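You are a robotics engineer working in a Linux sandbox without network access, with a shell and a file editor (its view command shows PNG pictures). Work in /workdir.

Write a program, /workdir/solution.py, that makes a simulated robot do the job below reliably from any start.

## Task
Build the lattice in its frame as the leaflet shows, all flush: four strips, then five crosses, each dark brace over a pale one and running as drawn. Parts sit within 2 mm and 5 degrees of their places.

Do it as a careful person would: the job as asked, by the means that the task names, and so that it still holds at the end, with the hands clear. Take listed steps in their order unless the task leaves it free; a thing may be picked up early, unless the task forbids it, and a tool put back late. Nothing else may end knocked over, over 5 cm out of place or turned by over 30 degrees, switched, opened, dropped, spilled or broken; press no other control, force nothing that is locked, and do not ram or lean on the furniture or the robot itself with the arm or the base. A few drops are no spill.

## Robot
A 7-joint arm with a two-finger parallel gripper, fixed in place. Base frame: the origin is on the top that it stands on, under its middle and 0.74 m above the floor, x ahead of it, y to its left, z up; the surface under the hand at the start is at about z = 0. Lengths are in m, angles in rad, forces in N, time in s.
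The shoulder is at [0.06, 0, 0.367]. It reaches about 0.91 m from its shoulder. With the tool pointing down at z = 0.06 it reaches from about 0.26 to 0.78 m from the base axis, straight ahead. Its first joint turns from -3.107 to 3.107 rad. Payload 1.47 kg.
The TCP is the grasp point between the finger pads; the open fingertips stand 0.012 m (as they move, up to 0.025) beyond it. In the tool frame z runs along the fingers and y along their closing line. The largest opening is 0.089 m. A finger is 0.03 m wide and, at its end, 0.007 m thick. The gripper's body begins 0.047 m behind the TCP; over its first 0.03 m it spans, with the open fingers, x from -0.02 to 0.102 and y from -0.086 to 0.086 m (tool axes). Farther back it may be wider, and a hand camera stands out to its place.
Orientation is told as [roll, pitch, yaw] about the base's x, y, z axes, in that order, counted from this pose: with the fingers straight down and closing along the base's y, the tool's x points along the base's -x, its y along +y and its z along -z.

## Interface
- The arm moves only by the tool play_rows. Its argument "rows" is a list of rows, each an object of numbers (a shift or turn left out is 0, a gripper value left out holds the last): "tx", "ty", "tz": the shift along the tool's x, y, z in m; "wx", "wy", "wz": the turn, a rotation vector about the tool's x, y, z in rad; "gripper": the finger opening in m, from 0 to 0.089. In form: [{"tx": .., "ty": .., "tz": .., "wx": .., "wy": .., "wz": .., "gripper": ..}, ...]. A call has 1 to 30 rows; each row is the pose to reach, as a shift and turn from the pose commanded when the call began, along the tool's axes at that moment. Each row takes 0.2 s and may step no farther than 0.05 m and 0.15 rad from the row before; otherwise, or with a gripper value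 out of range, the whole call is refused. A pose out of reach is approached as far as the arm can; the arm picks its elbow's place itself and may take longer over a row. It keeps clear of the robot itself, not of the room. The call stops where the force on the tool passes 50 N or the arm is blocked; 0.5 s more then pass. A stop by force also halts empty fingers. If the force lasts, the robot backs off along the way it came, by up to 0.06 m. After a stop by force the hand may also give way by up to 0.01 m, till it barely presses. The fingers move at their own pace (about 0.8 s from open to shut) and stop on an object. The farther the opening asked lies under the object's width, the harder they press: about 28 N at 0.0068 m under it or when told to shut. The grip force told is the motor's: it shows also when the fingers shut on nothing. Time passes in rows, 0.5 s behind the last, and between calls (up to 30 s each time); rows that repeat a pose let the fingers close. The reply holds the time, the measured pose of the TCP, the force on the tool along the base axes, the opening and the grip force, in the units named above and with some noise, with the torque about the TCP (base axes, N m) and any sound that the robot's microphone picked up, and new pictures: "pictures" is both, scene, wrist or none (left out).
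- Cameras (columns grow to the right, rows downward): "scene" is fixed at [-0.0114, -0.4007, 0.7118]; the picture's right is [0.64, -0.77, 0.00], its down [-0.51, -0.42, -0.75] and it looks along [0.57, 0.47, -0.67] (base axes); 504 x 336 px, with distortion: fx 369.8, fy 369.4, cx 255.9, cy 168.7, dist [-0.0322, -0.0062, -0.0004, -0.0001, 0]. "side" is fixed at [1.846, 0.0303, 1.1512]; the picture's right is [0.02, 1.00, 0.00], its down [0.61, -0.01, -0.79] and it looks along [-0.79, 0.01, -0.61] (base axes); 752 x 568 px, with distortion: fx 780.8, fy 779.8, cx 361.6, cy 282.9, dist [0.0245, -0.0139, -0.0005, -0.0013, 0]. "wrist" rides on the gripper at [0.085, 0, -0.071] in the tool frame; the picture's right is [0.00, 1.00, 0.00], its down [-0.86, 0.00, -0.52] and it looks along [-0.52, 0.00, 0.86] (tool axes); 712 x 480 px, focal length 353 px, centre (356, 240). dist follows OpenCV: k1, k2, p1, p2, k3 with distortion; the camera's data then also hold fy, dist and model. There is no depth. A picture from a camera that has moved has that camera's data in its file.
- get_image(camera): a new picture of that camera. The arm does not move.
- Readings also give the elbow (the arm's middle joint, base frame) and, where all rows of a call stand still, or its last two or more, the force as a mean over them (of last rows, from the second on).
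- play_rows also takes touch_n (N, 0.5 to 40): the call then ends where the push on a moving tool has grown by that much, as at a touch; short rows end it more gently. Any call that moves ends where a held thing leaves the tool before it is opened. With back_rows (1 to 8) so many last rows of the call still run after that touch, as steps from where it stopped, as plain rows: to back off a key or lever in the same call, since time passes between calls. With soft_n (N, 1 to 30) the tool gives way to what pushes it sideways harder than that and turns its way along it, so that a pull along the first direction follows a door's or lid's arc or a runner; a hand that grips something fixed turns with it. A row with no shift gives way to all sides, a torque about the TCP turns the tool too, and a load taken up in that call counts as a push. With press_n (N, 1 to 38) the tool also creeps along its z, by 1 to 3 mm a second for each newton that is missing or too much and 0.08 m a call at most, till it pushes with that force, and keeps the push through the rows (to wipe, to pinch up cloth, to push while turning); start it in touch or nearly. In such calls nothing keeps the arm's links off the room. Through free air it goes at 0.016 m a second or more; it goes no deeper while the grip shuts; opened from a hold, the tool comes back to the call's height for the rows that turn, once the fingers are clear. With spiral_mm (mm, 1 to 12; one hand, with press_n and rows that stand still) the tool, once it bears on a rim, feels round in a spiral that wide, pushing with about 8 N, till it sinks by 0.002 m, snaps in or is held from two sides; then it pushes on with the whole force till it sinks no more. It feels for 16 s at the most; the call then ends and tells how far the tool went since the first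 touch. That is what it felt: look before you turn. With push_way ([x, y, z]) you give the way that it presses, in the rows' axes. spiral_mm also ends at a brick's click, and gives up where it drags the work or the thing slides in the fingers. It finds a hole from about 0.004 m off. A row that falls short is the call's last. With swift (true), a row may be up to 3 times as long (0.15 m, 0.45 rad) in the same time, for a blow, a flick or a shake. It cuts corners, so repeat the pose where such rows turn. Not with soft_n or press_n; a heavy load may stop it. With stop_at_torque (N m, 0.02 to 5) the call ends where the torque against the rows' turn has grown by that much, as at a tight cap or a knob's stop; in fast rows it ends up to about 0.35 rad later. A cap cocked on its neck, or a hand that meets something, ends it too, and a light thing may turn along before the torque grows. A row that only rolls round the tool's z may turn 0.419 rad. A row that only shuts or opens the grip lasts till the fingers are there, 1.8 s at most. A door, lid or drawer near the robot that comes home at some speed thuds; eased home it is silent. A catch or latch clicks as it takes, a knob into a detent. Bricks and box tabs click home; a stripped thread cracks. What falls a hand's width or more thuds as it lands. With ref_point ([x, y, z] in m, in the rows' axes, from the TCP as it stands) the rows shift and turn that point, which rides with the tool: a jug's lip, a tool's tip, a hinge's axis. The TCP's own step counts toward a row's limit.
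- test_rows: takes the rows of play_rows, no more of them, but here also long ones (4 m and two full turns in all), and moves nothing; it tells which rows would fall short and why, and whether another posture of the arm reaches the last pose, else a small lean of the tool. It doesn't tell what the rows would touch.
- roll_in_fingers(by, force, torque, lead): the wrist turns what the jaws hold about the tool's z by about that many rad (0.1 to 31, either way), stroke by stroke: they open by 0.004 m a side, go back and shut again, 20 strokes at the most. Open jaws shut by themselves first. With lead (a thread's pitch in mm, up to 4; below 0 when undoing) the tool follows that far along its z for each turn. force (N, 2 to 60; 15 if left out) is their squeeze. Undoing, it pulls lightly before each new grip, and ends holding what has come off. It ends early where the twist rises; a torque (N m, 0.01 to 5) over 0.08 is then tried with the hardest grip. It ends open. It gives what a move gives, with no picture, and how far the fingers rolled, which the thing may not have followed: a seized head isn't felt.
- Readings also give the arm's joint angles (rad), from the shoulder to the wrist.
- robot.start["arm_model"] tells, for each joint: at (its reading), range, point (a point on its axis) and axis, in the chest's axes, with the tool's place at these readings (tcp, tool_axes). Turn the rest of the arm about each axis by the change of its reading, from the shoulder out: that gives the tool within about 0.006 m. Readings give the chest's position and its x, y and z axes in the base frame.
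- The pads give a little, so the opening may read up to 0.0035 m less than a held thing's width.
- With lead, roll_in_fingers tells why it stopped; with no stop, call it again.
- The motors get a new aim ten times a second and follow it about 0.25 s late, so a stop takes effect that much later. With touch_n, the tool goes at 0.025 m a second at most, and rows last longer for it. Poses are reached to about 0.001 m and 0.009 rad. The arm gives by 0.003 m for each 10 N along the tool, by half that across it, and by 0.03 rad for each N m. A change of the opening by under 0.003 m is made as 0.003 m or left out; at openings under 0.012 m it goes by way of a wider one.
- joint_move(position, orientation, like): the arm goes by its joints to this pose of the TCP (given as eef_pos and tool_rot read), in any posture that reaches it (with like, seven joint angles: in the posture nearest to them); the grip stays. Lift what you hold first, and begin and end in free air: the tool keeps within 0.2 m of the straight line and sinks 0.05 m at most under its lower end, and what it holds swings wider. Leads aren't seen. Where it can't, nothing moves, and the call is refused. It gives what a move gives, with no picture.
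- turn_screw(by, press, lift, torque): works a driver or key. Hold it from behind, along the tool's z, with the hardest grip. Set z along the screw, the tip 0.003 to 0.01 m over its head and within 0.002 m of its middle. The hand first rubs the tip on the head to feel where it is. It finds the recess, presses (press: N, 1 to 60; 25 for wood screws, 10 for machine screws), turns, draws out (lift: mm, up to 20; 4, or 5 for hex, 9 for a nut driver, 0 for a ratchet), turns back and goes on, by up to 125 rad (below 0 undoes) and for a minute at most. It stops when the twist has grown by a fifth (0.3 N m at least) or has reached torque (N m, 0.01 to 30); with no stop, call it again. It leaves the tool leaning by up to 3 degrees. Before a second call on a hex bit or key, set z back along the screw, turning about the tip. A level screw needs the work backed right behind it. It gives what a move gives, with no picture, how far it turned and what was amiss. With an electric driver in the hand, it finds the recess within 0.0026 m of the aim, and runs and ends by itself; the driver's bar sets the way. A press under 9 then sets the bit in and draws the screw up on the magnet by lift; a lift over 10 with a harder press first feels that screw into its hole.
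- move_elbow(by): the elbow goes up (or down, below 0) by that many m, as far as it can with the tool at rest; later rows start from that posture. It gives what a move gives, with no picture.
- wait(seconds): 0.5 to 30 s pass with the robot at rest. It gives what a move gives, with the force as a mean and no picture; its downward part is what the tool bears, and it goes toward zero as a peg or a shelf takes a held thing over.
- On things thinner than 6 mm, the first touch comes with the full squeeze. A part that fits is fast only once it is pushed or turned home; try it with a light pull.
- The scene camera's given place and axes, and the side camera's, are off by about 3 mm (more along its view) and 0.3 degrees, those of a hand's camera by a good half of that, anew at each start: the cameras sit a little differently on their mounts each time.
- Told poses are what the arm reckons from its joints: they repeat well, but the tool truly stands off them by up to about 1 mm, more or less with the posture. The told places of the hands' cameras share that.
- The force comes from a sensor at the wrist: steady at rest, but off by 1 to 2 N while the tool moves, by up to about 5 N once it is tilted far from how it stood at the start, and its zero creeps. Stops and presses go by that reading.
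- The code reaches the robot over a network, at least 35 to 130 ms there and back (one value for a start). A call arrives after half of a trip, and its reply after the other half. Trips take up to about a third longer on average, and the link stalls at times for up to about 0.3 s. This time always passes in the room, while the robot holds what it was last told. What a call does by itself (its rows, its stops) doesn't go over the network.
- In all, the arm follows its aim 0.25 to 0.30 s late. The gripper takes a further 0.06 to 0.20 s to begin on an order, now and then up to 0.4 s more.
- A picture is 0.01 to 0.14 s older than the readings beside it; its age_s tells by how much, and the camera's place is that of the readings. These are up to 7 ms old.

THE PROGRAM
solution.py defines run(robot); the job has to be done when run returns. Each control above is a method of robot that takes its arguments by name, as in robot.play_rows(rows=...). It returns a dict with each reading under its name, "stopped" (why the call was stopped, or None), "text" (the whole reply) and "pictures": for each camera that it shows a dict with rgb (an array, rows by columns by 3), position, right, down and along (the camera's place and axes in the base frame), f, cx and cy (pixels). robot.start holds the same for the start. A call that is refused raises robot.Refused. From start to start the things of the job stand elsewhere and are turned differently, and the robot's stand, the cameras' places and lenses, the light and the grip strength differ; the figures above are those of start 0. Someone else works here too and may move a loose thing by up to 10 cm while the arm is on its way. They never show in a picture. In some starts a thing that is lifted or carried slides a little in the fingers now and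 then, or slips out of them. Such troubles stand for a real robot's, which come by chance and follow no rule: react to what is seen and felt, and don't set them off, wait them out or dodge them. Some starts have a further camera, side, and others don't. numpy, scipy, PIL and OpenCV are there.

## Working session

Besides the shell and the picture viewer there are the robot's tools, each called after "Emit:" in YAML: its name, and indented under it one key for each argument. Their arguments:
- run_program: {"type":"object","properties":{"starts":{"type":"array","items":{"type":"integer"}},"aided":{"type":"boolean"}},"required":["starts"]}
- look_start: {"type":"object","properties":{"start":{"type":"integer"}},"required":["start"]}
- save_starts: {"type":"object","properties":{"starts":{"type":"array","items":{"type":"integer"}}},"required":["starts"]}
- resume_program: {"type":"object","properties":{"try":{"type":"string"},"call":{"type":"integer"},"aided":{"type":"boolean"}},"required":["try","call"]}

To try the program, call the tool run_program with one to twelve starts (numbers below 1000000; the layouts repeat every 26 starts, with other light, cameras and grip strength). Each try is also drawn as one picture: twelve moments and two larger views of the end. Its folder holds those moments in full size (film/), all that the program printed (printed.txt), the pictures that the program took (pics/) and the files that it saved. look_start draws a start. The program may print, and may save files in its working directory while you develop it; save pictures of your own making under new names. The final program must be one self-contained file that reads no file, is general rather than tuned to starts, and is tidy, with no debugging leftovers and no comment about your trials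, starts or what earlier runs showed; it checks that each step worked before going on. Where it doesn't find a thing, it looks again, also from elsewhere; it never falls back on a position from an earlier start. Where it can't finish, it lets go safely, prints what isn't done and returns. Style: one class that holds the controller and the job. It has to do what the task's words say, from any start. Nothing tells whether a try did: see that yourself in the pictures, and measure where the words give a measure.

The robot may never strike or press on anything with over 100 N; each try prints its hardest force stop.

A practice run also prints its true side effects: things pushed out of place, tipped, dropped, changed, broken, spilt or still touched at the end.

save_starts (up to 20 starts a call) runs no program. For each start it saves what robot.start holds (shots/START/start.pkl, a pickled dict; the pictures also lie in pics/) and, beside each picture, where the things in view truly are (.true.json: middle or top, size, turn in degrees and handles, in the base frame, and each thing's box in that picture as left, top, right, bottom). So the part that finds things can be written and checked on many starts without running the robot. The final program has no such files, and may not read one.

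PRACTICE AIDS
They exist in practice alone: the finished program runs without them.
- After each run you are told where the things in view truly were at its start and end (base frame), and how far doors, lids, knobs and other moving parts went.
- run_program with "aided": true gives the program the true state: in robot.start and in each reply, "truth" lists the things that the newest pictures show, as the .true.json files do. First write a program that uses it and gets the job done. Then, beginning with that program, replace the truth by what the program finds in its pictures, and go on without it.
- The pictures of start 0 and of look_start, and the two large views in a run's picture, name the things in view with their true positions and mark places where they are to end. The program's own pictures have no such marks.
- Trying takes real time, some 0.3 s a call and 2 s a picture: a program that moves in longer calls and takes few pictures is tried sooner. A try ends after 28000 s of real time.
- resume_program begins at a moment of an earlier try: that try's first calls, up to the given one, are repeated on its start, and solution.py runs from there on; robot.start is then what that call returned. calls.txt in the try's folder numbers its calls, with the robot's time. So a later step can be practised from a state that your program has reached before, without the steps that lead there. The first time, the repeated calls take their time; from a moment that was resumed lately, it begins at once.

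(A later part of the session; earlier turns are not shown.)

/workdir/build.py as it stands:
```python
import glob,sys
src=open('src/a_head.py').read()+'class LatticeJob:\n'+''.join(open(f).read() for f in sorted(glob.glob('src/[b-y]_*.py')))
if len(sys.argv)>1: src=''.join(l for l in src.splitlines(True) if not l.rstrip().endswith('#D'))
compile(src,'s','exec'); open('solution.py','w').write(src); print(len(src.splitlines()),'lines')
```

```bash
cd /workdir; cat src/f_stray* src/g_run*
```

```text
    # ------------------------------------------------------------------ finding a part that has gone astray

    def blocks(self):
        """The known things as upright blocks, each with its name, the pose of its top and its half sizes."""
        blocks = [('board', self.frame @ pose(z=BOARD_TOP - FRAME_TOP), (BOARD_HALF, BOARD_HALF))]
        for side in self.sides():
            blocks += [('rim', side @ pose(y=RIM_MIDDLE), (FRAME_OUTER, FRAME_OUTER - RIM_MIDDLE)),
                       ('cleat', side @ pose(y=FRAME_OUTER + CLEAT_HALF[1], z=CLEAT_TOP - FRAME_TOP), CLEAT_HALF)]
        parts = [(kind, self.frame @ place) for kind, place in self.done]
        for name, rack in self.racks.items():
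            blocks.append(('rack', rack @ pose(z=RACK_TOP), RACK_HALF[name]))
            parts += [(p[0], rack @ pose(*p[1:], RACKED_TOP)) for p in RACK_PLACES[name] if p not in self.taken]
        return blocks + [(kind, top, (HALF_LENGTH[kind], THICKNESS / 2)) for kind, top in parts]

    def headroom(self, points, grow=MM):
        """How far points are above the known things, which are taken that much wider."""
        ground = np.zeros(points.shape[:-1])
        x, y = points[..., 0].copy(), points[..., 1].copy()
        for _, top, (length, width) in self.blocks():
            if np.hypot(np.clip(top[0, 3], x.min(), x.max()) - top[0, 3],
                        np.clip(top[1, 3], y.min(), y.max()) - top[1, 3]) < length + width:
                dx, dy = x - top[0, 3], y - top[1, 3]
                inside = abs(dx * top[0, 0] + dy * top[1, 0]) < length + grow
                inside &= abs(dx * top[0, 1] + dy * top[1, 1]) < width + grow
                ground = np.maximum(ground, top[2, 3] * inside)
        return points[..., 2] - ground

    def mark_strays(self, views):
        """Maps in each view how high the known things are that it shows, and where it shows a part's
        material (1) and where not (-1), but for the known parts of that material (0)."""
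        blocks = self.blocks()
        for view in views:
            ground = view['features']['ground'] = np.zeros(view['free'].shape, np.float32)
            for z, (_, top, half) in product(np.arange(2, 33, 2) * MM, blocks):
                if z < top[2, 3] + 0.5 * MM:
                    self.paint(view, ground, carry(top, square(half, 2, z - top[2, 3])), z)
        for view, material in product(views, ('wood', 'dark')):
            unknown = view['free'].copy()
            for kind, top, half in blocks:
                if kind in HALF_LENGTH and material_of(kind) == material:
                    foot = (RACK_TOP if top[2, 3] < FRAME_TOP - MM else BOARD_TOP) - top[2, 3]
                    self.paint(view, unknown, carry(top, np.vstack([square(np.add(half, (2 * MM, MM)), 2, z) for z in (0, foot)])))
            self.paint(view, unknown, PLATE_CENTRE + square(PLATE_HALF[:2], 9, PLATE_HALF[2]))
            ridge = grid([-SHEET_HALF, SHEET_HALF], LEAFLET_TOP * np.tan(SHEET_LEAN), LEAFLET_TOP)
            sheet = carry(self.leaflet, np.vstack([ridge * [1, 0, 0], ridge]))
            camera = self.camera(view)
            ahead = (sheet - camera[:3, 3]) @ camera[:3, 2] - 0.03
            if ahead[:2].min() > 0:
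                share = np.where(ahead[2:] < 0, ahead[:2] / np.maximum(ahead[:2] - ahead[2:], 1e-6), 1)[:, None]
                self.paint(view, unknown, np.vstack([sheet[:2], sheet[:2] + share * (sheet[2:] - sheet[:2])]))
            marks = np.maximum(2 * self.feature(view, material) - 1, -ramp(view['rgb'][..., 1], 30, 50) if material == 'dark' else -1)
            view['features']['stray ' + material] = cv2.GaussianBlur(marks * unknown, (0, 0), 1)

    @staticmethod
    def skin(kind):
        """Points spread evenly over a part's long faces and edges, from its middle, with their normals."""
        count = 260 if kind in STRIPS else 150
        index, side = np.repeat(np.arange(count), 2), np.tile([1, -1], count)
        x = ((index + 0.5) / count * 2 - 1) * (HALF_LENGTH[kind] - MM * (kind not in STRIPS))
        along = index * (5 ** 0.5 - 1) / 2 % 1 * (HEIGHT + THICKNESS)
        face = along < HEIGHT
        y = side * np.where(face, THICKNESS / 2, along - HEIGHT - THICKNESS / 2)
        z = side * np.where(face, along - HEIGHT / 2, HEIGHT / 2)
        notch = (abs(x[:, None] - NOTCHES[kind]).min(1) < NOTCH_HALF) & ((z > 0) == (kind in NOTCHED_ON_TOP))
        return np.c_[x, y, z * ~notch, 0 * x, side * face, side * ~face][~(notch & face)]

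    def overlap(self, views, kind, states):
        """For states of a part (its middle, roll, pitch and yaw): how much its outline covers of its
        material in the pictures, less what it covers of other things; and the share of the former."""
        skin = self.skin(kind)
        turns = Rotation.from_euler('xyz', states[:, 3:]).as_matrix().transpose(0, 2, 1)
        points, normals = skin[:, :3] @ turns + states[:, None, :3], skin[:, 3:] @ turns
        net, whole = 0, 1e-9
        for view in views:
            rays, where = self.camera(view)[:3, 3] - points, self.project(view, points)
            area = np.maximum((rays * normals).sum(-1), 0) / np.linalg.norm(rays, axis=-1)
            area *= points[..., 2] > self.pixels(view['features']['ground'], where) - 1.5 * MM
            values = self.pixels(view['features']['stray ' + material_of(kind)], where)
            net, whole = net + (area * values).mean(1), whole + (area * abs(values)).mean(1)
        slot = 5 * MM * np.cos(states[:, 3:4]) ** 8
        sunk = np.maximum(-slot - self.headroom(points, -1.5 * MM), 0).mean(1)
        return net / len(views) - 20 * sunk - 0.01 * abs(np.sin(2 * states[:, 3])), 0.5 + 0.5 * net / whole

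    def evolve(self, views, kind, states, scales):
        """Improves on the best of some states by ever smaller random steps."""
        half = HALF_LENGTH[kind]
        for scale in scales:
            states = states[np.argsort(-self.overlap(views, kind, states)[0])[:8]]
            steps = self.random.normal(size=(64, 6)) * (self.random.random((64, 6)) < 0.6) * scale
            children = states[np.arange(64) % len(states)]
            heading = np.exp(1j * children[:, 5]) * (2 * steps[:, 0] + 1j * steps[:, 1])
            children += np.c_[heading.real, heading.imag, steps[:, 2:] / [1, HEIGHT / 3, half, half]]
            states = np.vstack([states, children])
        return states[self.overlap(views, kind, states)[0].argmax()]

    def find_stray(self, views, kind, centre, span):
        """The pose of a part that lies, leans or stands anywhere round a centre, or None."""
        half, material = HALF_LENGTH[kind], 'stray ' + material_of(kind)
        self.mark_strays(views)
        states = []
        for z in np.arange(3, 46, 7) * MM:
            axis = grid(np.linspace(-0.9, 0.9, 14) * half, 0, z)
            flanks = axis + np.outer((-1) ** np.arange(14), [0, 18 * MM, 0])
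            _, spot = self.search(views, [(material, axis, 1), (material, flanks, -0.3)], centre, span,
                                  np.arange(0, np.pi, 4 * MM / half), 3 * MM)
            states += [(*spot[:2, 3], z, roll, slope / half, yaw_of(spot))
                       for roll in np.arange(8) * np.pi / 4 for slope in (-0.01, 0, 0.01)]
        rough = self.evolve(views, kind, np.array(states), np.geomspace(5 * MM, MM, 12))
        states = np.array([self.evolve(views, kind, rough[None] + [0, 0, 0, roll, 0, 0], np.geomspace(2.5 * MM, 0.2 * MM, 18))
                           for roll in (0, np.pi / 2)])
        states = np.vstack([states, states + [0, 0, 0, np.pi, 0, 0]])
        scores, shares = self.overlap(views, kind, states)
        best = scores.argmax()
        before = self.overlap(self.first_views, kind, states)[0][best]
        self.found = states[best]  #D
        print('   stray', kind, states[best][:3] * 1e3, wrap(states[best][3:]) / DEG, 'scores', scores * 100, 'share %.2f before %.2f' % (shares[best], before * 100))  #D
        if scores[best] < 0.03 or shares[best] < 0.75 or before > 0.5 * scores[best]:
            return None
        return pose(*states[best, :3], *states[best, :2:-1]) @ pose(z=HEIGHT / 2)

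    def refresh_racks(self, views, point):
        """Finds the racks near a point again. Returns whether they were all seen."""
        seen = True
        for name, rack in self.racks.items():
            if np.linalg.norm(rack[:2, 3] - point[:2]) < 0.14:
                found = self.find_rack(views, name, rack[:2, 3], 0.12, yaw_of(rack) + np.arange(-45, 46, 3) * DEG)
                self.racks[name] = rack if found is None else found
                seen &= found is not None
        return seen

    def locate(self, kind):
        """Looks for the part in work, first where it last was and then all over the bench."""
        for attempt in range(5):
            centre = np.r_[self.stray[:2], RACK_TOP]
            views = self.look_round(centre, 0.2, 4)
            if not self.refresh_racks(views, centre):
                self.refresh_racks(self.look_round(centre, HIGH, 3), centre)
            self.keep(views, kind, centre)  #D
            part = self.find_stray(views, kind, centre, 0.15)
            if part is not None and np.linalg.norm(part[:2, 3] - centre[:2]) < 0.06:
                return part, views
            if part is None:
                part = self.find_stray(self.overview(0.1 * (attempt % 2)), kind, self.frame[:2, 3], 0.45)
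            if part is not None:
                self.stray = part[:3, 3]
        raise LookupError('it was not found')

    def keep(self, views, kind, centre):  #D
        import pickle  #D
        tr = [t for t in self.reply.get('truth', []) if t['name'].startswith(kind)]  #D
        for t in tr:  #D
            if not any(k == kind and np.linalg.norm(carry(top, [0, 0, -.01]) - t['centre']) < .006 for k, top, _ in self.blocks()): self.say('   truly', np.array(t['centre']) * 1e3, t['yaw'], t['tilt'], t['foot_top_z'])  #D
        pack = lambda vs: [dict(v, rgb=v['rgb'].astype(np.float16), features={k: f.astype(np.float16) for k, f in v['features'].items() if 'stray' in k and vs is not views}) for v in vs]  #D
        pickle.dump(dict(views=pack(views), kind=kind, centre=centre, truth=tr, state={k: getattr(self, k) for k in ('frame', 'racks', 'taken', 'done', 'mount', 'leaflet', 'tip', 'jaw')}), open('case%03d.pkl' % self.n, 'wb'))  #D
  #D
    # ------------------------------------------------------------------ bringing it back into shape

    def finger_points(self, opening):
        """Points on the undersides of the two fingers, in the tool frame."""
        steps = np.array([(0, 0), (3.5, 0), (7, 0), (10.5, 15), (14, 15), (36, 64)]) * MM
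        return np.vstack([grid(np.linspace(-FINGER_HALF, FINGER_HALF, 7), [-opening / 2 - out, opening / 2 + out],
                               self.tip_at(opening) - up) for out, up in steps])

    def loose_grips(self, kind, part):
        """Grips across a part, however it lies: tools, openings, finger points, depths of bite and costs."""
        middle = part @ pose(z=-HEIGHT / 2)
        ring = square((THICKNESS / 2, HEIGHT / 2), 5)[:, [2, 0, 1]]
        grips = []
        for along in np.linspace(-1, 1, 11 if kind in STRIPS else 5) * (HALF_LENGTH[kind] - 0.012):
            piece = np.vstack([carry(middle, ring + [along + x, 0, 0]) for x in (-0.012, 0, 0.012)])
            for pitch, roll in product(np.arange(-36, 37, 12) * DEG, np.array([0, -15, 15, -30, 30]) * DEG):
                spot = pose(*carry(middle, [along, 0, 0]), yaw_of(part), pitch, roll) @ pose(z=-5 * MM)
                _, y, z = carry(np.linalg.inv(spot), piece).T
                bite = min(z[side * y > (side * y).max() - 2.5 * MM].max() for side in (-1, 1))
                for gaps in ((5 * MM, 5 * MM), (1.5 * MM, 7.5 * MM), (7.5 * MM, 1.5 * MM)):
                    low, high = y.min() - gaps[0], y.max() + gaps[1]
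                    tool = spot @ pose(y=(low + high) / 2) @ HAND_DOWN @ pose(z=-self.tip_at(high - low))
                    cost = 0.015 * abs(along) + 6 * MM * abs(pitch) + 4 * MM * abs(roll) + 0.3 * abs(gaps[0] - 5 * MM)
                    grips.append((tool, high - low, carry(tool, self.finger_points(high - low)), bite, cost))
        return tuple(map(np.array, zip(*grips)))

    def best_grip(self, grips, shift=np.zeros(3)):
        """The best of these grips that has room and is in reach if the part is shifted so: tool, opening and bite."""
        tools, openings, fingers, bites, costs = grips
        lifts = np.maximum(0.5 * MM - self.headroom(fingers + shift, 1.5 * MM).min(1), 0)
        bites = bites - lifts
        for k in np.argsort(costs - np.minimum(bites, 8 * MM)):
            if bites[k] > 4 * MM:
                tool = pose(*shift) @ tools[k] @ pose(z=-lifts[k])
                if self.ease(self.either_way(tool, np.eye(4), openings[k]), openings[k]) > 0.5:
                    return tool, openings[k], bites[k]
        return None

    def yards(self, kind):
        """Spots on the bench along the board's edges, with y pointing outward, each with a merit for room and reach."""
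        grip, half = self.fingers_down(pose(y=YARD_GAP)), HALF_LENGTH[kind] + 0.015
        for side, x in product(self.sides(), np.arange(-90, 91, 30) * MM):
            yard = side @ pose(x, BOARD_HALF, -FRAME_TOP)
            free = self.headroom(carry(yard, grid(np.linspace(-half, half, 30), np.linspace(5 * MM, 0.07, 10), 0))).min() > -MM
            reach = min(self.margin(self.either_way(yard, grip) @ grip), 0.03)
            yield yard, 4 * free + 4 * (reach > 0) + reach + 0.1 * np.linalg.norm(yard[:2, 3] - self.leaflet[:2, 3])

    def yard_place(self, kind, held, opening):
        """The best way to put a part down from this grip: standing, else leaning on the board's edge, else so tilted
        that it falls on its face, else as it hangs. Returns a merit, the tool's pose and the spot if the part leans."""
        leaning = pose(z=BOARD_TOP, roll=60 * DEG) @ pose(y=THICKNESS / 2, z=3.5 * MM)
        places = [(1, pose(y=YARD_GAP, z=HEIGHT)), (0.6, leaning), (0.3, pose(y=YARD_GAP, z=2 * MM, roll=152 * DEG))]
        for hanging in (HAND_DOWN @ held, pose(yaw=np.pi) @ HAND_DOWN @ held):
            x, y, z = carry(hanging, self.skin(kind)[:, :3] - [0, 0, HEIGHT / 2]).T
            places.append((0, pose(-x.mean(), YARD_GAP + 5 * MM - y.mean(), -z.min()) @ hanging))
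        fingers, ways = self.finger_points(opening + 4 * MM), []
        for (yard, merit), (worth, place), yaw in product(self.yards(kind), places, (0, np.pi)):
            tool = yard @ place @ pose(yaw=yaw) @ np.linalg.inv(held)
            if tool[2, 2] < -0.75:
                sunk = max(0, -self.headroom(carry(tool, fingers)).min())
                reach = min(self.ease(tool, opening), self.ease(tool @ pose(z=-0.04), opening))
                merit += worth - (place is leaning and sunk > 2.5 * MM) - 20 * sunk + 10 * reach
                ways.append((merit, tool, yard if place is leaning else None))
        return max(ways, key=lambda way: way[0])

    def set_down(self):
        """Puts the held part down beside the board, by feel."""
        _, tool, yard = self.yard_place(self.kind, self.held, self.opening)
        self.say('SET DOWN merit %.2f' % _, 'leans' if yard is not None else '', 'tool %.0f' % np.degrees(np.arccos(min(1, -tool[2, 2]))), tool[:3, 3] * 1e3)  #D
        self.travel(tool @ pose(z=-0.04))
        self.move(tool @ pose(z=5 * MM if yard is None else 2 * MM), 3 * MM, touch_n=4)
        self.say('   short by %.1f' % (-offset(tool, self.tool)[2] * 1e3))  #D
        self.release()
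        if yard is not None:
            self.push_upright(yard)

    def push_upright(self, yard):
        """Pushes the foot of a part that leans on the board's edge till the part stands."""
        grip = self.fingers_down(np.eye(4))
        tool = self.either_way(yard @ pose(y=FINGER_HALF, yaw=np.pi / 2), grip) @ grip

        def at(y, z):
            return pose(*y * yard[:3, 1] + [0, 0, z]) @ tool

        self.travel(at(0.025, 0.03), 0.0)
        self.move(at(0.025, 1.5 * MM), 3 * MM, touch_n=4)
        self.move(at(4 * MM, 1.5 * MM), 1.5 * MM, touch_n=3)
        self.say('   foot at %.1f' % ((self.tool[:3, 3] - tool[:3, 3]) @ yard[:3, 1] * 1e3))  #D
        self.move(pose(*4 * MM * yard[:3, 1]) @ self.aim, 2 * MM)
        self.rise(0.06, 0.01)

    @staticmethod
    def squared(held, width):
        """A part's pose in the tool frame once the pads have turned it flat against them."""
        middle = carry(held, [0, 0, -HEIGHT / 2]) * [1, 0, 1]
        across = 2 if width > (HEIGHT + THICKNESS) / 2 else 1
        turn = Rotation.align_vectors([[0, np.sign(held[1, across]), 0]], [held[:3, across]])[0].as_rotvec()
        return twist(np.r_[middle, turn]) @ pose(*-held[:3, 3]) @ held @ pose(z=HEIGHT / 2)

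    def take_anyhow(self, kind, part, tool, opening, bite):
        """Takes a part in a grip across it. Returns whether the fingers got down round it."""
        tool = max((tool, tool @ pose(yaw=np.pi)), key=lambda way: 100 * (self.ease(way, opening) > 0.5) + self.yard_place(
            kind, self.squared(about(way, part), opening - 9 * MM), opening - 9 * MM)[0])
        self.say('ANYHOW', offset(part, tool)[:3] * 1e3, 'lean %.0f' % np.degrees(np.arccos(min(1, -tool[2, 2]))), 'opening %.1f bite %.1f' % (opening * 1e3, bite * 1e3))  #D
        self.travel(tool @ pose(z=-0.035), opening)
        self.move(tool @ pose(z=0.5 * MM), 2.5 * MM, touch_n=3)
        if offset(tool, self.tool)[2] < 3 * MM - bite:
            self.say('   short by %.1f' % (-offset(tool, self.tool)[2] * 1e3))  #D
            self.move(tool @ pose(z=-0.03), 0.01)
            return False
        self.set_grip(0.0)
        self.say('   width %.1f short by %.1f' % (self.opening * 1e3, -offset(tool, self.tool)[2] * 1e3))  #D
        if self.opening < 3 * MM:
            self.release()
            return False
        self.kind, self.by_ends, self.held = kind, False, self.squared(about(tool, part), self.opening)
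        self.lift()
        return True

    def drag(self, kind, part, grips):
        """Presses on a part that the fingers can't get round and slides it to where they can."""
        middle, half = part @ pose(z=-HEIGHT / 2), HALF_LENGTH[kind]
        body = carry(middle, self.skin(kind)[:, :3])
        pushes = []
        for along, pitch, roll in product((0, -0.4 * half, 0.4 * half), *[np.array([0, -12, 12, -24, 24]) * DEG] * 2):
            spot = carry(middle, [along, 0, 0])
            top = body[np.linalg.norm(body - spot, axis=1) < 0.018, 2].max()
            tool = self.fingers_down(pose(*spot[:2], top, yaw_of(part), pitch, roll))
            tool = self.either_way(pose(z=top - carry(tool, self.finger_points(0))[:, 2].min()) @ tool, np.eye(4))
            pushes.append((min(self.ease(tool), 1) - 0.01 * (abs(pitch) + abs(roll) + abs(along) / half), tool))
        tool = max(pushes, key=lambda push: push[0])[1]
        moving = np.vstack([body, carry(tool, self.finger_points(0))])
        options = []
        for turn in yaw_of(part) + np.arange(12) * np.pi / 6:
            way = np.array([np.cos(turn), np.sin(turn), 0])
            for length in np.arange(12, 100, 12) * MM:
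                path = moving + np.linspace(0.25, 1, 4)[:, None, None] * length * way
                snag = np.mean((self.headroom(path, 0) < -3 * MM).any(0) & (self.headroom(moving, 0) > -3 * MM))
                if snag > 0.02:
                    break
                free = all(self.best_grip(grips, share * length * way) is not None for share in (0.6, 1))
                inward = (self.frame[:3, 3] - part[:3, 3]) @ way
                options.append((free - length * (4 * free - 1) * 2 + 0.3 * inward - 5 * snag + 0.05 * self.random.random(), length * way))
                if free:
                    break
        if not options:
            raise RuntimeError('it is wedged in')
        shift = max(options, key=lambda option: option[0])[1]
        self.say('DRAG', shift * 1e3, 'merit %.2f' % max(o[0] for o in options))  #D
        self.travel(pose(z=0.025) @ tool, 0.0)
        self.move(pose(z=-6 * MM) @ tool, 2.5 * MM, touch_n=3)
        self.follow([self.aim] * 3 + self.line(self.aim, pose(*shift) @ self.aim, 3 * MM), press_n=4,
                    push_way=(-self.aim[2, :3]).tolist())
        self.aim = self.tool
        self.stray = part[:3, 3] + shift
        self.rise(self.aim[2, 3] + 0.03)

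    def standing_pose(self, views, kind, part):
        """The exact pose of a part if it stands level and the right way up, else None."""
        if part[2, 2] < np.cos(22 * DEG):
            return None
        guess = pose(*part[:3, 3], yaw_of(part), np.arcsin(-part[2, 0]))
        half = HALF_LENGTH[kind]
        top, share = self.fit(views, self.part_edges(kind), guess, [2 * MM, 1.5 * MM, 2 * MM, 0, 2 * MM / half, MM / half],
                              (4, 3, 2, 2), dark=kind == 'dark')
        self.say('   standing share %.2f' % share, top[:3, 3] * 1e3, 'ends %.1f' % (top[2, 0] * half * 1e3))  #D
        return pose(*top[:3, 3], yaw_of(top)) if share > 0.55 and abs(top[2, 0]) * half < 1.2 * MM else None

    def fallen_in(self, kind, part):
        """The open step whose place a part has come to stand in, or None."""
        for step in self.todo:
            miss = about(self.frame @ step[1], part)
            aligned = miss[2, 2] > 0.95 and abs(miss[1, 0]) < 0.08
            if step[0] == kind and aligned and np.hypot(*miss[:2, 3]) < 4 * MM and miss[2, 3] < 8 * MM:
                return step
        return None

    def recover(self, step, afresh):
        """One move toward having the stray part in place, or in a grip for setting it in.

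        With afresh it is taken as it comes and put down beside the board.
        """
        kind, goal = step[0], self.frame @ step[1]
        part, views = self.locate(kind)
        self.stray = part[:3, 3]
        filled = self.fallen_in(kind, part)
        if filled is not None and not afresh:
            self.finish(filled, self.frame @ filled[1])
            return
        standing = None if afresh else self.standing_pose(views, kind, part)
        if standing is not None and self.choose_grip(kind, standing, goal) is not None:
            self.grasp(kind, standing, goal)
            return
        grips = self.loose_grips(kind, part)
        grip = self.best_grip(grips)
        if grip is not None and self.take_anyhow(kind, part, *grip):
            self.set_down()
        else:
            self.drag(kind, part, grips)

    # ------------------------------------------------------------------ the job

    def steps(self, plan):
        strips = [('long', pose(y=y)) for y in (STRIP_OFFSET, -STRIP_OFFSET)]
        strips += [('short', pose(x=x, yaw=np.pi / 2)) for x in (STRIP_OFFSET, -STRIP_OFFSET)]
        return (strips + [('pale', pose(*cell, yaw=-way)) for cell, way in plan]
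                + [('dark', pose(*cell, yaw=way)) for cell, way in plan])

    def finish(self, step, goal):
        """Presses a part home, and counts its step as done if it is flush."""
        if not self.press_flush([goal @ pose(x=x) for x in ((-CELL_PITCH, CELL_PITCH) if step[0] in STRIPS else (0,))]):
            raise RuntimeError('it is not flush')
        self.todo = [other for other in self.todo if other is not step]
        self.done.append(step)
        self.stray = None

    def back_off(self):
        """After a failed step: draws the hand straight up, and puts down what it still holds."""
        self.aim = self.tool
        self.rise(min(self.aim[2, 3] + 0.025, 0.2), 3 * MM)
        self.rise(TRAVEL_HEIGHT)
        if self.held is not None:
            self.set_down()

    def build(self):
        """Gets the next part into its place, whatever befalls it on the way."""
        step, count = self.todo[0], len(self.done)
        kind, place = step
        failures, upset, afresh = 0, False, False
        for _ in range(40):
            try:
                if upset:
                    self.back_off()
                    upset = False
                if self.stray is None:
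                    self.pick(kind, self.frame @ place)
                else:
                    self.recover(step, afresh)
                    afresh = False
                if self.held is not None:
                    goal = self.aim_at(place)
                    self.insert(goal)
                    self.finish(step, goal)
                if len(self.done) > count:
                    return
            except RuntimeError as trouble:
                print(f'Trouble with a {NAMES[kind]}: {trouble}.')
                failures, upset, afresh = failures + 1, True, failures % 3 == 2
        raise RuntimeError(f'a {NAMES[kind]} could not be set in')

    def in_sight(self, views, step):
        """Whether the pictures show a part's upper edge in its place."""
        kind, place = step
        along = np.linspace(8 * MM, HALF_LENGTH[kind] - 6 * MM, 12)
        shares = []
        for side in (-1, 1):
            edge = carry(self.frame @ place, grid(side * along, 0, 0))
            values, seen = map(np.concatenate, zip(*[self.sample(v, edge, self.feature(v, material_of(kind))) for v in views]))
            shares.append(values[seen].mean() if seen.any() else 0)
        print('   in sight', kind, np.round(shares, 2))  #D
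        return min(shares) > 0.4

    def inspect(self):
        """Feels the strips' crossings and looks at the lattice. A part that is not seen in place is taken up again."""
        for corner in square(STRIP_OFFSET, 2):
            if not self.press_flush([self.frame @ pose(*corner)]):
                raise RuntimeError('the lattice is not flush')
        views = self.look_round(self.frame[:3, 3], 0.2, 3)
        for step in [step for step in self.done if not self.in_sight(views, step)]:
            self.done = [other for other in self.done if other is not step]
            self.todo, self.stray = [step], carry(self.frame, step[1][:3, 3])
            self.build()

    def let_go(self):
        """Leaves the hand empty and clear of the work."""
        with suppress(RuntimeError):
            if self.held is not None:
                self.back_off()
        with suppress(RuntimeError):
            self.aim = self.tool
            if self.held is not None:
                self.move(pose(z=-self.aim[2, 3]) @ self.aim, 5 * MM, touch_n=4)
                self.release()
            self.rise(0.2)

    def run(self):
        try:
            self.todo = self.steps(self.survey())
            while self.todo:
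                self.build()
            self.inspect()
            print('The lattice is built.')
        except (LookupError, RuntimeError) as trouble:
            left = ', '.join(NAMES[kind] for kind, _ in self.todo) or ('the last check' if self.done else 'the whole lattice')
            print(f'Stopped: {trouble}. Not done: {left}.')
        self.let_go()


def run(robot):
    import sys, io  #D
    sys.stdout, out = open('log.txt', 'w', buffering=1), sys.stdout  #D
    LatticeJob(robot).run()
    sys.stdout = out; print(''.join(l for l in open('log.txt') if 'Stopped' in l or 'Trouble' in l or 'built' in l)[-600:])  #D
```

```bash
cd /workdir; python3 build.py
```

```text
1398 lines
```

Emit:
run_program:
  starts: [25,21,16,12,14,17]
  aided: true

```text
start 25: the program ran to its end; ended at 900 s after 464 calls; force stops 0; side effects: none; picture: runs/026_start25/film.png
truly, at the start (base frame, m): long lattice strip middle [0.492, -0.328, 0.018], turned -125.0 degrees; long lattice strip middle [0.52, -0.347, 0.018], turned -125.0 degrees; short lattice strip middle [0.548, -0.367, 0.018], turned -125.0 degrees; short lattice strip middle [0.576, -0.386, 0.018], turned -125.0 degrees; pale brace middle [0.344, 0.135, 0.018], turned -128.0 degrees; pale brace middle [0.318, 0.156, 0.018], turned -128.0 degrees; pale brace middle [0.291, 0.177, 0.018], turned -128.0 degrees; pale brace middle [0.264, 0.198, 0.018], turned -128.0 degrees; pale brace middle [0.237, 0.219, 0.018], turned -128.0 degrees; dark brace middle [0.277, 0.049, 0.018], turned -128.0 degrees; dark brace middle [0.25, 0.07, 0.018], turned -128.0 degrees; dark brace middle [0.223, 0.091, 0.018], turned -128.0 degrees; dark brace middle [0.196, 0.112, 0.018], turned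 -128.0 degrees; dark brace middle [0.17, 0.133, 0.018], turned -128.0 degrees; brace rack middle [0.257, 0.134, 0.007], turned 142.0 degrees
truly, at the end (base frame, m): long lattice strip middle [0.335, -0.132, 0.022], turned -45.0 degrees; long lattice strip middle [0.379, -0.088, 0.022], turned -45.0 degrees; short lattice strip middle [0.335, -0.088, 0.022], turned 45.0 degrees; short lattice strip middle [0.379, -0.132, 0.022], turned 45.0 degrees; pale brace middle [0.445, -0.11, 0.022], turned 180.0 degrees; pale brace middle [0.357, -0.197, 0.022], turned 90.0 degrees; pale brace middle [0.357, -0.11, 0.022], turned 90.0 degrees; pale brace middle [0.357, -0.022, 0.022], turned 90.0 degrees; pale brace middle [0.269, -0.11, 0.022], turned 180.0 degrees; dark brace middle [0.445, -0.11, 0.022], turned 90.0 degrees; dark brace middle [0.357, -0.197, 0.022], turned 180.0 degrees; dark brace middle [0.357, -0.11, 0.022], turned 180.0 degrees; dark brace middle [0.357, -0.022, 0.022], turned -180.0 degrees; dark brace middle [0.27, -0.11, 0.022], turned -90.0 degrees; brace rack middle [0.253, 0.137, 0.007], turned 142.0 degrees; leaflet middle [0.194, -0.381, 0.133], turned 142.0 degrees
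Trouble with a dark brace: the fingers cannot get at it.
The lattice is built.

start 21: the program ran to its end; ended at 750 s after 398 calls; force stops 0; side effects: none; picture: runs/026_start21/film.png
truly, at the start (base frame, m): long lattice strip middle [0.672, -0.11, 0.018], turned -115.0 degrees; long lattice strip middle [0.703, -0.125, 0.018], turned -115.0 degrees; short lattice strip middle [0.734, -0.139, 0.018], turned -115.0 degrees; short lattice strip middle [0.765, -0.153, 0.018], turned -115.0 degrees; pale brace middle [0.375, 0.235, 0.018], turned -130.0 degrees; pale brace middle [0.35, 0.257, 0.018], turned -130.0 degrees; pale brace middle [0.324, 0.279, 0.018], turned -130.0 degrees; pale brace middle [0.298, 0.301, 0.018], turned -130.0 degrees; pale brace middle [0.272, 0.323, 0.018], turned -130.0 degrees; dark brace middle [0.304, 0.152, 0.018], turned -130.0 degrees; dark brace middle [0.278, 0.174, 0.018], turned -130.0 degrees; dark brace middle [0.252, 0.196, 0.018], turned -130.0 degrees; dark brace middle [0.226, 0.218, 0.018], turned -130.0 degrees; dark brace middle [0.201, 0.24, 0.018], turned -130.0 degrees; leaflet middle [0.396, -0.239, 0.133], turned 139.0 degrees; strip rack middle [0.719, -0.132, 0.007], turned 155.0 degrees
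truly, at the end (base frame, m): long lattice strip middle [0.477, 0.01, 0.022], turned 135.0 degrees; long lattice strip middle [0.52, 0.054, 0.022], turned 135.0 degrees; short lattice strip middle [0.476, 0.054, 0.022], turned 45.0 degrees; short lattice strip middle [0.52, 0.01, 0.022], turned -135.0 degrees; pale brace middle [0.586, 0.032, 0.022], turned 180.0 degrees; pale brace middle [0.499, -0.056, 0.022], turned 90.0 degrees; pale brace middle [0.499, 0.032, 0.022], turned -90.0 degrees; pale brace middle [0.498, 0.119, 0.022], turned -90.0 degrees; pale brace middle [0.411, 0.032, 0.022], turned 180.0 degrees; dark brace middle [0.586, 0.032, 0.022], turned -90.0 degrees; dark brace middle [0.499, -0.055, 0.022], turned 180.0 degrees; dark brace middle [0.498, 0.032, 0.022], turned -180.0 degrees; dark brace middle [0.498, 0.119, 0.022], turned 180.0 degrees; dark brace middle [0.411, 0.032, 0.022], turned -90.0 degrees; brace rack middle [0.288, 0.237, 0.007], turned 140.0 degrees; leaflet middle [0.396, -0.239, 0.133], turned 139.0 degrees
The lattice is built.

start 16: the program ran to its end; ended at 759 s after 407 calls; force stops 0; side effects: none; picture: runs/026_start16/film.png
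truly, at the start (base frame, m): long lattice strip middle [0.336, -0.098, 0.018], turned 128.0 degrees; long lattice strip middle [0.309, -0.119, 0.018], turned 128.0 degrees; short lattice strip middle [0.282, -0.14, 0.018], turned 128.0 degrees; short lattice strip middle [0.256, -0.161, 0.018], turned 128.0 degrees; pale brace middle [0.7, 0.259, 0.018], turned 164.0 degrees; pale brace middle [0.709, 0.292, 0.018], turned 164.0 degrees; pale brace middle [0.719, 0.325, 0.018], turned 164.0 degrees; pale brace middle [0.728, 0.357, 0.018], turned 164.0 degrees; pale brace middle [0.738, 0.39, 0.018], turned 164.0 degrees; dark brace middle [0.594, 0.29, 0.018], turned 164.0 degrees; dark brace middle [0.604, 0.323, 0.018], turned 164.0 degrees; dark brace middle [0.613, 0.356, 0.018], turned 164.0 degrees; dark brace middle [0.623, 0.388, 0.018], turned 164.0 degrees; dark brace middle [0.632, 0.421, 0.018], turned 164.0 degrees; strip rack middle [0.296, -0.129, 0.007], turned 38.0 degrees; brace rack middle [0.666, 0.34, 0.007], turned 74.0 degrees
truly, at the end (base frame, m): long lattice strip middle [0.47, 0.125, 0.022], turned -135.0 degrees; long lattice strip middle [0.513, 0.081, 0.022], turned -135.0 degrees; short lattice strip middle [0.513, 0.125, 0.022], turned 135.0 degrees; short lattice strip middle [0.469, 0.081, 0.022], turned 135.0 degrees; pale brace middle [0.491, 0.015, 0.022], turned -90.0 degrees; pale brace middle [0.404, 0.103, 0.022], turned -180.0 degrees; pale brace middle [0.491, 0.102, 0.022], turned 180.0 degrees; pale brace middle [0.58, 0.103, 0.022], turned 180.0 degrees; pale brace middle [0.491, 0.19, 0.022], turned -90.0 degrees; dark brace middle [0.492, 0.015, 0.022], turned -180.0 degrees; dark brace middle [0.403,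 0.103, 0.022], turned -90.0 degrees; dark brace middle [0.491, 0.103, 0.022], turned -90.0 degrees; dark brace middle [0.579, 0.103, 0.022], turned -90.0 degrees; dark brace middle [0.491, 0.19, 0.022], turned 180.0 degrees; strip rack middle [0.296, -0.129, 0.007], turned 38.0 degrees; leaflet middle [0.295, 0.352, 0.133], turned 50.0 degrees
The lattice is built.

start 12: the program ran to its end; ended at 794 s after 415 calls; force stops 0; side effects: none; picture: runs/026_start12/film.png
truly, at the start (base frame, m): long lattice strip middle [0.337, -0.006, 0.018], turned 166.0 degrees; long lattice strip middle [0.329, -0.039, 0.018], turned 166.0 degrees; short lattice strip middle [0.321, -0.072, 0.018], turned 166.0 degrees; short lattice strip middle [0.313, -0.105, 0.018], turned 166.0 degrees; pale brace middle [0.696, 0.114, 0.018], turned 128.0 degrees; pale brace middle [0.723, 0.135, 0.018], turned 128.0 degrees; pale brace middle [0.749, 0.157, 0.018], turned 128.0 degrees; pale brace middle [0.776, 0.178, 0.018], turned 128.0 degrees; pale brace middle [0.803, 0.199, 0.018], turned 128.0 degrees; dark brace middle [0.628, 0.201, 0.018], turned 128.0 degrees; dark brace middle [0.654, 0.222, 0.018], turned 128.0 degrees; dark brace middle [0.681, 0.243, 0.018], turned 128.0 degrees; dark brace middle [0.708, 0.264, 0.018], turned 128.0 degrees; dark brace middle [0.734, 0.285, 0.018], turned 128.0 degrees; strip rack middle [0.325, -0.056, 0.007], turned 76.0 degrees
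truly, at the end (base frame, m): long lattice strip middle [0.47, 0.124, 0.022], turned -135.0 degrees; long lattice strip middle [0.513, 0.08, 0.022], turned -135.0 degrees; short lattice strip middle [0.513, 0.124, 0.022], turned 135.0 degrees; short lattice strip middle [0.47, 0.081, 0.022], turned 135.0 degrees; pale brace middle [0.492, 0.015, 0.022], turned -90.0 degrees; pale brace middle [0.404, 0.102, 0.022], turned -180.0 degrees; pale brace middle [0.492, 0.102, 0.022], turned -180.0 degrees; pale brace middle [0.579, 0.102, 0.022], turned -180.0 degrees; pale brace middle [0.492, 0.19, 0.022], turned 90.0 degrees; dark brace middle [0.491, 0.015, 0.022], turned 180.0 degrees; dark brace middle [0.404, 0.102, 0.022], turned -91.0 degrees; dark brace middle [0.492, 0.102, 0.022], turned -90.0 degrees; dark brace middle [0.579, 0.103, 0.022], turned -90.0 degrees; dark brace middle [0.492, 0.19, 0.022], turned -180.0 degrees; strip rack middle [0.325, -0.056, 0.007], turned 76.0 degrees; brace rack middle [0.715, 0.2, 0.007], turned 38.0 degrees
The lattice is built.

start 14: the program ran to its end; ended at 848 s after 459 calls; force stops 0; side effects: none; picture: runs/026_start14/film.png
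truly, at the start (base frame, m): long lattice strip middle [0.298, -0.031, 0.018], turned 145.0 degrees; long lattice strip middle [0.278, -0.058, 0.018], turned 145.0 degrees; short lattice strip middle [0.259, -0.086, 0.018], turned 145.0 degrees; short lattice strip middle [0.239, -0.114, 0.018], turned 145.0 degrees; pale brace middle [0.665, 0.148, 0.018], turned 126.0 degrees; pale brace middle [0.693, 0.168, 0.018], turned 126.0 degrees; pale brace middle [0.72, 0.189, 0.018], turned 126.0 degrees; pale brace middle [0.747, 0.209, 0.018], turned 126.0 degrees; pale brace middle [0.775, 0.229, 0.018], turned 126.0 degrees; dark brace middle [0.6, 0.237, 0.018], turned 126.0 degrees; dark brace middle [0.627, 0.257, 0.018], turned 126.0 degrees; dark brace middle [0.655, 0.277, 0.018], turned 126.0 degrees; dark brace middle [0.682, 0.297, 0.018], turned 126.0 degrees; dark brace middle [0.71, 0.317, 0.018], turned 126.0 degrees; strip rack middle [0.269, -0.072, 0.007], turned 55.0 degrees
truly, at the end (base frame, m): long lattice strip middle [0.47, 0.124, 0.022], turned -135.0 degrees; long lattice strip middle [0.514, 0.081, 0.022], turned -135.0 degrees; short lattice strip middle [0.514, 0.125, 0.022], turned 135.0 degrees; short lattice strip middle [0.47, 0.081, 0.022], turned 135.0 degrees; pale brace middle [0.491, 0.015, 0.022], turned -90.0 degrees; pale brace middle [0.404, 0.102, 0.022], turned -180.0 degrees; pale brace middle [0.492, 0.102, 0.022], turned -180.0 degrees; pale brace middle [0.58, 0.102, 0.022], turned -179.0 degrees; pale brace middle [0.492, 0.19, 0.022], turned 90.0 degrees; dark brace middle [0.492, 0.015, 0.022], turned 180.0 degrees; dark brace middle [0.404, 0.103, 0.022], turned -91.0 degrees; dark brace middle [0.492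, 0.102, 0.022], turned -90.0 degrees; dark brace middle [0.58, 0.102, 0.022], turned -90.0 degrees; dark brace middle [0.491, 0.19, 0.022], turned 180.0 degrees; brace rack middle [0.687, 0.232, 0.007], turned 37.0 degrees; strip rack middle [0.268, -0.072, 0.007], turned 55.0 degrees
Trouble with a long strip: it stands on the rim.
Trouble with a dark brace: it slipped out of the fingers.
The lattice is built.

start 17: the program ran to its end; ended at 822 s after 435 calls; force stops 0; side effects: none; picture: runs/026_start17/film.png
truly, at the start (base frame, m): long lattice strip middle [0.378, -0.077, 0.018], turned 98.0 degrees; long lattice strip middle [0.344, -0.082, 0.018], turned 98.0 degrees; short lattice strip middle [0.31, -0.087, 0.018], turned 98.0 degrees; short lattice strip middle [0.277, -0.092, 0.018], turned 98.0 degrees; pale brace middle [0.59, 0.229, 0.018], turned 119.0 degrees; pale brace middle [0.619, 0.246, 0.018], turned 119.0 degrees; pale brace middle [0.649, 0.262, 0.018], turned 119.0 degrees; pale brace middle [0.679, 0.279, 0.018], turned 119.0 degrees; pale brace middle [0.708, 0.296, 0.018], turned 119.0 degrees; dark brace middle [0.536, 0.325, 0.018], turned 119.0 degrees; dark brace middle [0.565, 0.341, 0.018], turned 119.0 degrees; dark brace middle [0.595, 0.358, 0.018], turned 119.0 degrees; dark brace middle [0.625, 0.375, 0.018], turned 119.0 degrees; dark brace middle [0.654, 0.392, 0.018], turned 119.0 degrees; leaflet middle [0.277, 0.353, 0.133], turned 46.0 degrees
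truly, at the end (base frame, m): long lattice strip middle [0.47, 0.124, 0.022], turned -135.0 degrees; long lattice strip middle [0.514, 0.08, 0.022], turned -135.0 degrees; short lattice strip middle [0.514, 0.124, 0.022], turned 135.0 degrees; short lattice strip middle [0.47, 0.08, 0.022], turned 135.0 degrees; pale brace middle [0.491, 0.015, 0.022], turned -90.0 degrees; pale brace middle [0.404, 0.102, 0.022], turned -179.0 degrees; pale brace middle [0.491, 0.102, 0.022], turned -180.0 degrees; pale brace middle [0.579, 0.103, 0.022], turned 180.0 degrees; pale brace middle [0.492, 0.19, 0.022], turned 90.0 degrees; dark brace middle [0.491, 0.015, 0.022], turned 0.0 degrees; dark brace middle [0.404, 0.102, 0.022], turned 90.0 degrees; dark brace middle [0.491, 0.102, 0.022], turned 90.0 degrees; dark brace middle [0.579, 0.103, 0.022], turned 90.0 degrees; dark brace middle [0.492, 0.19, 0.022], turned 180.0 degrees; strip rack middle [0.329, -0.084, 0.007], turned 8.0 degrees; brace rack middle [0.623, 0.311, 0.007], turned 29.0 degrees
Trouble with a pale brace: it stands on the rim.
The lattice is built.
```

```bash
cd /workdir; grep -n -B14 -A14 "stands on the rim" runs/026_start14/log.txt | cut -c1-220; echo ------; grep -n -B14 -A14 "stands on the rim" runs/026_start17/log.txt | cut -c1-220
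```

```text
5-rack braces 1.63 [0.69 0.23] 36.0
6-calibration 0.95 [ 0.25 -0.43  1.09 -0.15 -1.79  0.54] [0.96 0.97 0.98]
7-slots [ 55. 204.  55. 204.]
8-plan 0.66 [-90.  -0.  76.  -0.  76.   0.  71.  -1. -77.]
9-[22 41s] frame [491.46 102.73] 44.93365822481881 plan [-45, 45, 45, 45, -45]
10-[24 50s]   touch 0.2 F [-3.91 -2.09 11.06]
11-[25 51s] GRASP long faces lean 0 q7 0.5 margin 0.025 tilt 0
12-[27 55s] part long score 1.28 share 0.98 fit [ 0.08  0.19 -0.01 -1.82] grow -0.24
13-[30 60s] grip 0.006 27.5 err [ 0.09 -0.65  0.09 -2.   -4.   -1.46]
14-[34 68s] frame share 0.97 [-0.07  0.25  0.23 -1.52  0.84 -0.51]
15-[34 68s]    TRUE [ 0.61 -0.18 -2.64] 2 [0.081, 0.106]
16-[34 68s] held share 0.88 [ 0.63  0.44  0.12  0.   -2.79 -0.3 ] grow -0.01 w 0.006
17-[39 75s]    settled 3 [-0.28  0.2 ] [-0.07 -0.21  0.18]
18-[40 78s]    [-1.95 -3.  ] [-1.6  -0.49 -2.6 ] [-0.01  4.4 ] F [0.59 0.18 2.79]
19:Trouble with a long strip: it stands on the rim.
20-[42 81s] SET DOWN merit 19.09  tool 0 [548.51 -61.34  34.45]
21-[44 88s] stop stopped in row 15: the force on the tool changed by as much  [-0.1 -0.1  1.2] [549.3 -60.8  36.8] []
22-[44 88s]    short by 2.4
23-[54 106s]    truly [538. -71.  10.] -135.0 0 [0.0, 0.02]
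24-   stray long [538.07 -71.42  11.03] [-1.03 -0.09 45.15] scores [18.63 18.88 18.85 18.61] share 1.00 before -15.17
25-[54 106s]    standing share 0.95 [538.17 -71.16  20.51] ends 0.1
26-[54 106s] GRASP long faces lean 0 q7 -0.9 margin 0.154 tilt 0
27-[55 108s] stop None [-0.1  0.2  0.3] [523.9 -97.4 200. ] ['out of reach, approached as far as the arm can']
28-[58 115s] part long score 1.30 share 0.98 fit [-0.17  0.18 -0.07 -0.7 ] grow 0.66
29-[61 121s] grip 0.006 26.9 err [-0.35 -0.19  0.43  5.    0.    1.46]
30-[65 127s] frame share 0.98 [-0.08  0.07  0.24 -1.71  1.23 -1.1 ]
31-[65 127s]    TRUE [-0.43 -0.51 -0.46] 0 [0.086, 0.107]
32-[65 127s] held share 0.95 [-0.13  0.13 -0.23  0.    2.21  1.37] grow 0.28 w 0.006
33-[67 130s]    settled 0 [0.2  0.28] [ 0.14 -0.17  0.34]
------
79-[142 271s]    [-1.11 -8.67] [-1.68  0.02 -7.52] [-0.33 -7.74] F [ 0.01 -0.45  0.08]
80-[143 273s]    [ -1.11 -13.33] [ -1.46   0.51 -13.22] [  0.17 -13.44] F [ 0.04 -0.23  0.04]
81-[144 275s]    [ -1.11 -18.  ] [ -1.39   0.44 -17.42] [  0.1  -17.64] F [-0.08  0.11  0.09]
82-[148 284s]   touch -0.0 F [-3.24 -0.19  9.16]
83-[151 291s]   touch -0.2 F [-2.93  0.23  7.74]
84-[152 293s] GRASP pale faces lean 0 q7 1.5 margin 0.100 tilt 0
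85-[154 295s] part pale score 1.15 share 1.00 fit [ -0.78   0.04   0.04 -11.84] grow 0.22
86-[157 301s] grip 0.0059 22.0 err [-0.13 -0.16 -0.06  2.    2.   -2.39]
87-[160 306s] stop None [0.  0.2 0.2] [590.  228.6 100.7] ['out of reach, approached as far as the arm can']
88-[163 312s] frame share 0.91 [-0.36  0.08 -0.03 -2.47 -1.04  0.27]
89-[163 312s]    TRUE [-0.73 -1.11 -3.63] 0 [0.083, 0.103]
90-[163 312s] held share 0.60 [ 0.83 -0.95 -0.2   0.    1.22 -1.1 ] grow 0.07 w 0.0059
91-[166 317s]    settled 1 [-0.07  0.01] [-0.07 -0.02 -0.17]
92-[167 319s]    [-1.95 -3.  ] [-1.47 -0.14 -1.73] [0.09 4.14] F [0.45 0.79 2.46]
93:Trouble with a pale brace: it stands on the rim.
94-[169 323s] SET DOWN merit 19.09  tool 0 [537.82 -71.29  35.07]
95-[171 330s] stop stopped in row 15: the force on the tool changed by as much  [-0.1  0.   0.6] [537.9 -71.2  38.9] []
96-[171 330s]    short by 3.8
97-[181 347s]    truly [538. -72.  10.] -135.0 0 [0.0, 0.02]
98-   stray pale [538.39 -71.24  10.62] [-0.92 -0.61 44.72] scores [18.79 18.38 18.35 18.76] share 0.99 before -14.88
99-[181 347s]    standing share 0.94 [538.3  -71.27  19.57] ends 0.0
100-[181 347s] GRASP pale faces lean 0 q7 -0.9 margin 0.152 tilt 0
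101-[184 355s] part pale score 1.14 share 1.00 fit [-0.23  0.12  0.02  0.8 ] grow 0.31
102-[187 361s] grip 0.0059 22.7 err [-0.22 -0.12  0.09  0.   -1.    3.91]
103-[191 367s] frame share 0.92 [-0.45  0.34 -0.22 -2.08 -0.39 -0.25]
104-[191 367s]    TRUE [-0.25  0.02  1.01] 0 [0.088, 0.108]
105-[191 367s] held share 0.70 [-0.5  -0.01 -0.03  0.    1.55  0.1 ] grow 0.35 w 0.0059
106-[193 371s]    settled 0 [0.23 0.18] [-0.21  0.29 -0.36]
107-[194 373s]    [-1.95 -3.  ] [-1.95  0.43 -2.8 ] [0.38 2.78] F [ 0.03 -0.04  0.31]
```

```bash
cd /workdir; grep -n "rack\|GRASP\|stop\|ANYHOW\|SET DOWN\|DRAG\|Trouble\|short by\|grip " runs/026_start25/log.txt | cut -c1-200 | tail -50
```

```text
33:[61 122s] grip 0.0061 20.2 err [ 0.47 -0.09  0.32  2.   -0.   -0.69]
47:[80 158s] stop stopped in row 14: the force on the tool changed by as much  [-4.33  0.99 18.19] [334.9 -44.1  56.3] []
50:[84 167s] GRASP short faces lean 0 q7 1.5 margin 0.076 tilt 0
52:[89 176s] grip 0.0061 20.3 err [ 0.17 -0.18 -0.6   2.    0.    3.2 ]
67:[112 220s] stop stopped in row 13: the force on the tool changed by as much  [-0.2  0.1  1.9] [ 290.1 -132.6   56.3] []
70:[116 229s] GRASP short faces lean 0 q7 1.5 margin 0.061 tilt 0
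72:[122 242s] grip 0.0061 20.3 err [-0.3   0.46 -0.39 -2.   -1.01  5.21]
90:[148 293s] GRASP pale faces lean 0 q7 -0.5 margin 0.082 tilt 0
92:[153 301s] grip 0.0061 21.0 err [ 0.43 -0.12  0.12 -2.    2.    0.53]
93:[156 306s] stop None [ 0.2  0.2 -0.5] [344.1 134.5  99.3] ['out of reach, approached as far as the arm can']
108:[174 339s] GRASP pale faces lean 0 q7 -0.4 margin 0.069 tilt 0
110:[179 348s] grip 0.0061 20.5 err [ 0.13  0.15 -0.61  5.   -0.   -1.41]
111:[182 353s] stop None [ 0.1  0.3 -0.6] [317.4 155.7 100.6] ['out of reach, approached as far as the arm can']
125:[200 387s] GRASP pale faces lean 0 q7 -0.3 margin 0.059 tilt 0
127:[206 400s] grip 0.0061 20.7 err [ 0.3   0.15  0.49 -2.   -0.    1.1 ]
128:[209 405s] stop None [-0.1  0.1 -0.4] [290.  176.6  99.5] ['out of reach, approached as far as the arm can']
140:[227 439s] stop stopped in row 13: the force on the tool changed by as much  [-3.65  1.88 17.38] [ 356.7 -110.9   56.4] []
142:[228 440s] GRASP pale faces lean 0 q7 -0.1 margin 0.053 tilt 0
144:[234 453s] grip 0.0061 21.2 err [ 0.01  0.11  0.36 -3.    0.   -2.9 ]
145:[237 458s] stop None [-0.2  0.1 -0.5] [263. 198. 100.] ['out of reach, approached as far as the arm can']
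158:[257 495s] stop stopped in row 13: the force on the tool changed by as much  [-3.61  1.28 21.77] [357.1 -22.6  56.4] []
160:[258 496s] GRASP pale faces lean 3 q7 -0.0 margin 0.038 tilt 0
162:[264 508s] grip 0.0061 20.9 err [-0.5   0.37  0.01  2.01 -1.64 -0.03]
163:[267 513s] stop None [ 0.1  0.  -0.4] [236.  219.4 100. ] ['out of reach, approached as far as the arm can']
176:[286 549s] stop stopped in row 14: the force on the tool changed by as much  [-1.64  0.89 18.58] [ 268.1 -109.6   56.3] []
178:[287 551s] GRASP dark faces lean 6 q7 -0.6 margin 0.014 tilt 0
180:[292 562s] grip 0.0061 20.5 err [-0.39 -0.11 -0.53  1.58 -0.28 -4.19]
191:[310 596s] GRASP dark faces lean 12 q7 -0.4 margin 0.020 tilt 0
193:[316 608s] grip 0.0061 20.2 err [0.36 0.28 0.07 2.1  5.44 0.33]
207:[335 642s] GRASP dark faces lean 15 q7 -0.3 margin 0.021 tilt 0
209:[340 652s] grip 0.0061 21.0 err [ 0.07 -0.05  0.32 -1.14  0.8  -0.68]
210:[343 656s] stop None [ 0.1 -0.6 -0.5] [223.2  97.1  99.9] ['out of reach, approached as far as the arm can']
222:[362 690s] GRASP dark faces lean 15 q7 -0.2 margin 0.006 tilt 0
224:[367 699s] grip 0.0061 20.5 err [ 0.46 -0.08 -0.04 -0.1  -2.2  -0.54]
225:[370 704s] stop None [ 0.  -0.6 -0.6] [196.6 119.4 100.2] ['out of reach, approached as far as the arm can']
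238:Trouble with a dark brace: the fingers cannot get at it.
239:[395 752s] stop None [ 0.  -0.6 -0.4] [199.2 219.8 199.8] ['out of reach, approached as far as the arm can']
240:rack braces 0.99 [0.25 0.14] -217.5
244:[399 757s] ANYHOW [36.93  2.08 14.16] lean 24 opening 17.7 bite 11.5
245:[402 770s] stop stopped in row 16: the force on the tool changed by as much  [-0.2 -1.   0.5] [187.4 164.6  43.4] []
246:[403 772s]    width 6.1 short by 1.4
247:[405 775s] SET DOWN merit 19.09  tool 23 [428.1   37.7   34.25]
248:[407 783s] stop stopped in row 15: the force on the tool changed by as much  [-0.3 -1.1  0.5] [428.2  37.5  35.4] []
249:[407 783s]    short by 1.1
250:[416 801s] stop None [-0.1 -0.9 -0.5] [402.5  94.8 199.5] ['out of reach, approached as far as the arm can']
254:[418 803s] GRASP dark faces lean 3 q7 1.0 margin 0.109 tilt 0
255:[419 805s] stop None [-0.1 -0.7 -0.5] [308.6  45.5 200.7] ['out of reach, approached as far as the arm can']
257:[425 818s] grip 0.0061 20.6 err [ 0.34  0.22  0.32  1.98 -0.36  0.29]
272:[455 882s] stop stopped in row 14: the force on the tool changed by as much  [-4.3   2.51 18.6 ] [ 311.4 -109.    56.2] []
274:[459 890s] stop None [ 0.1 -0.7 -0.8] [ 335.8 -121.4  200. ] ['out of reach, approached as far as the arm can']
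```

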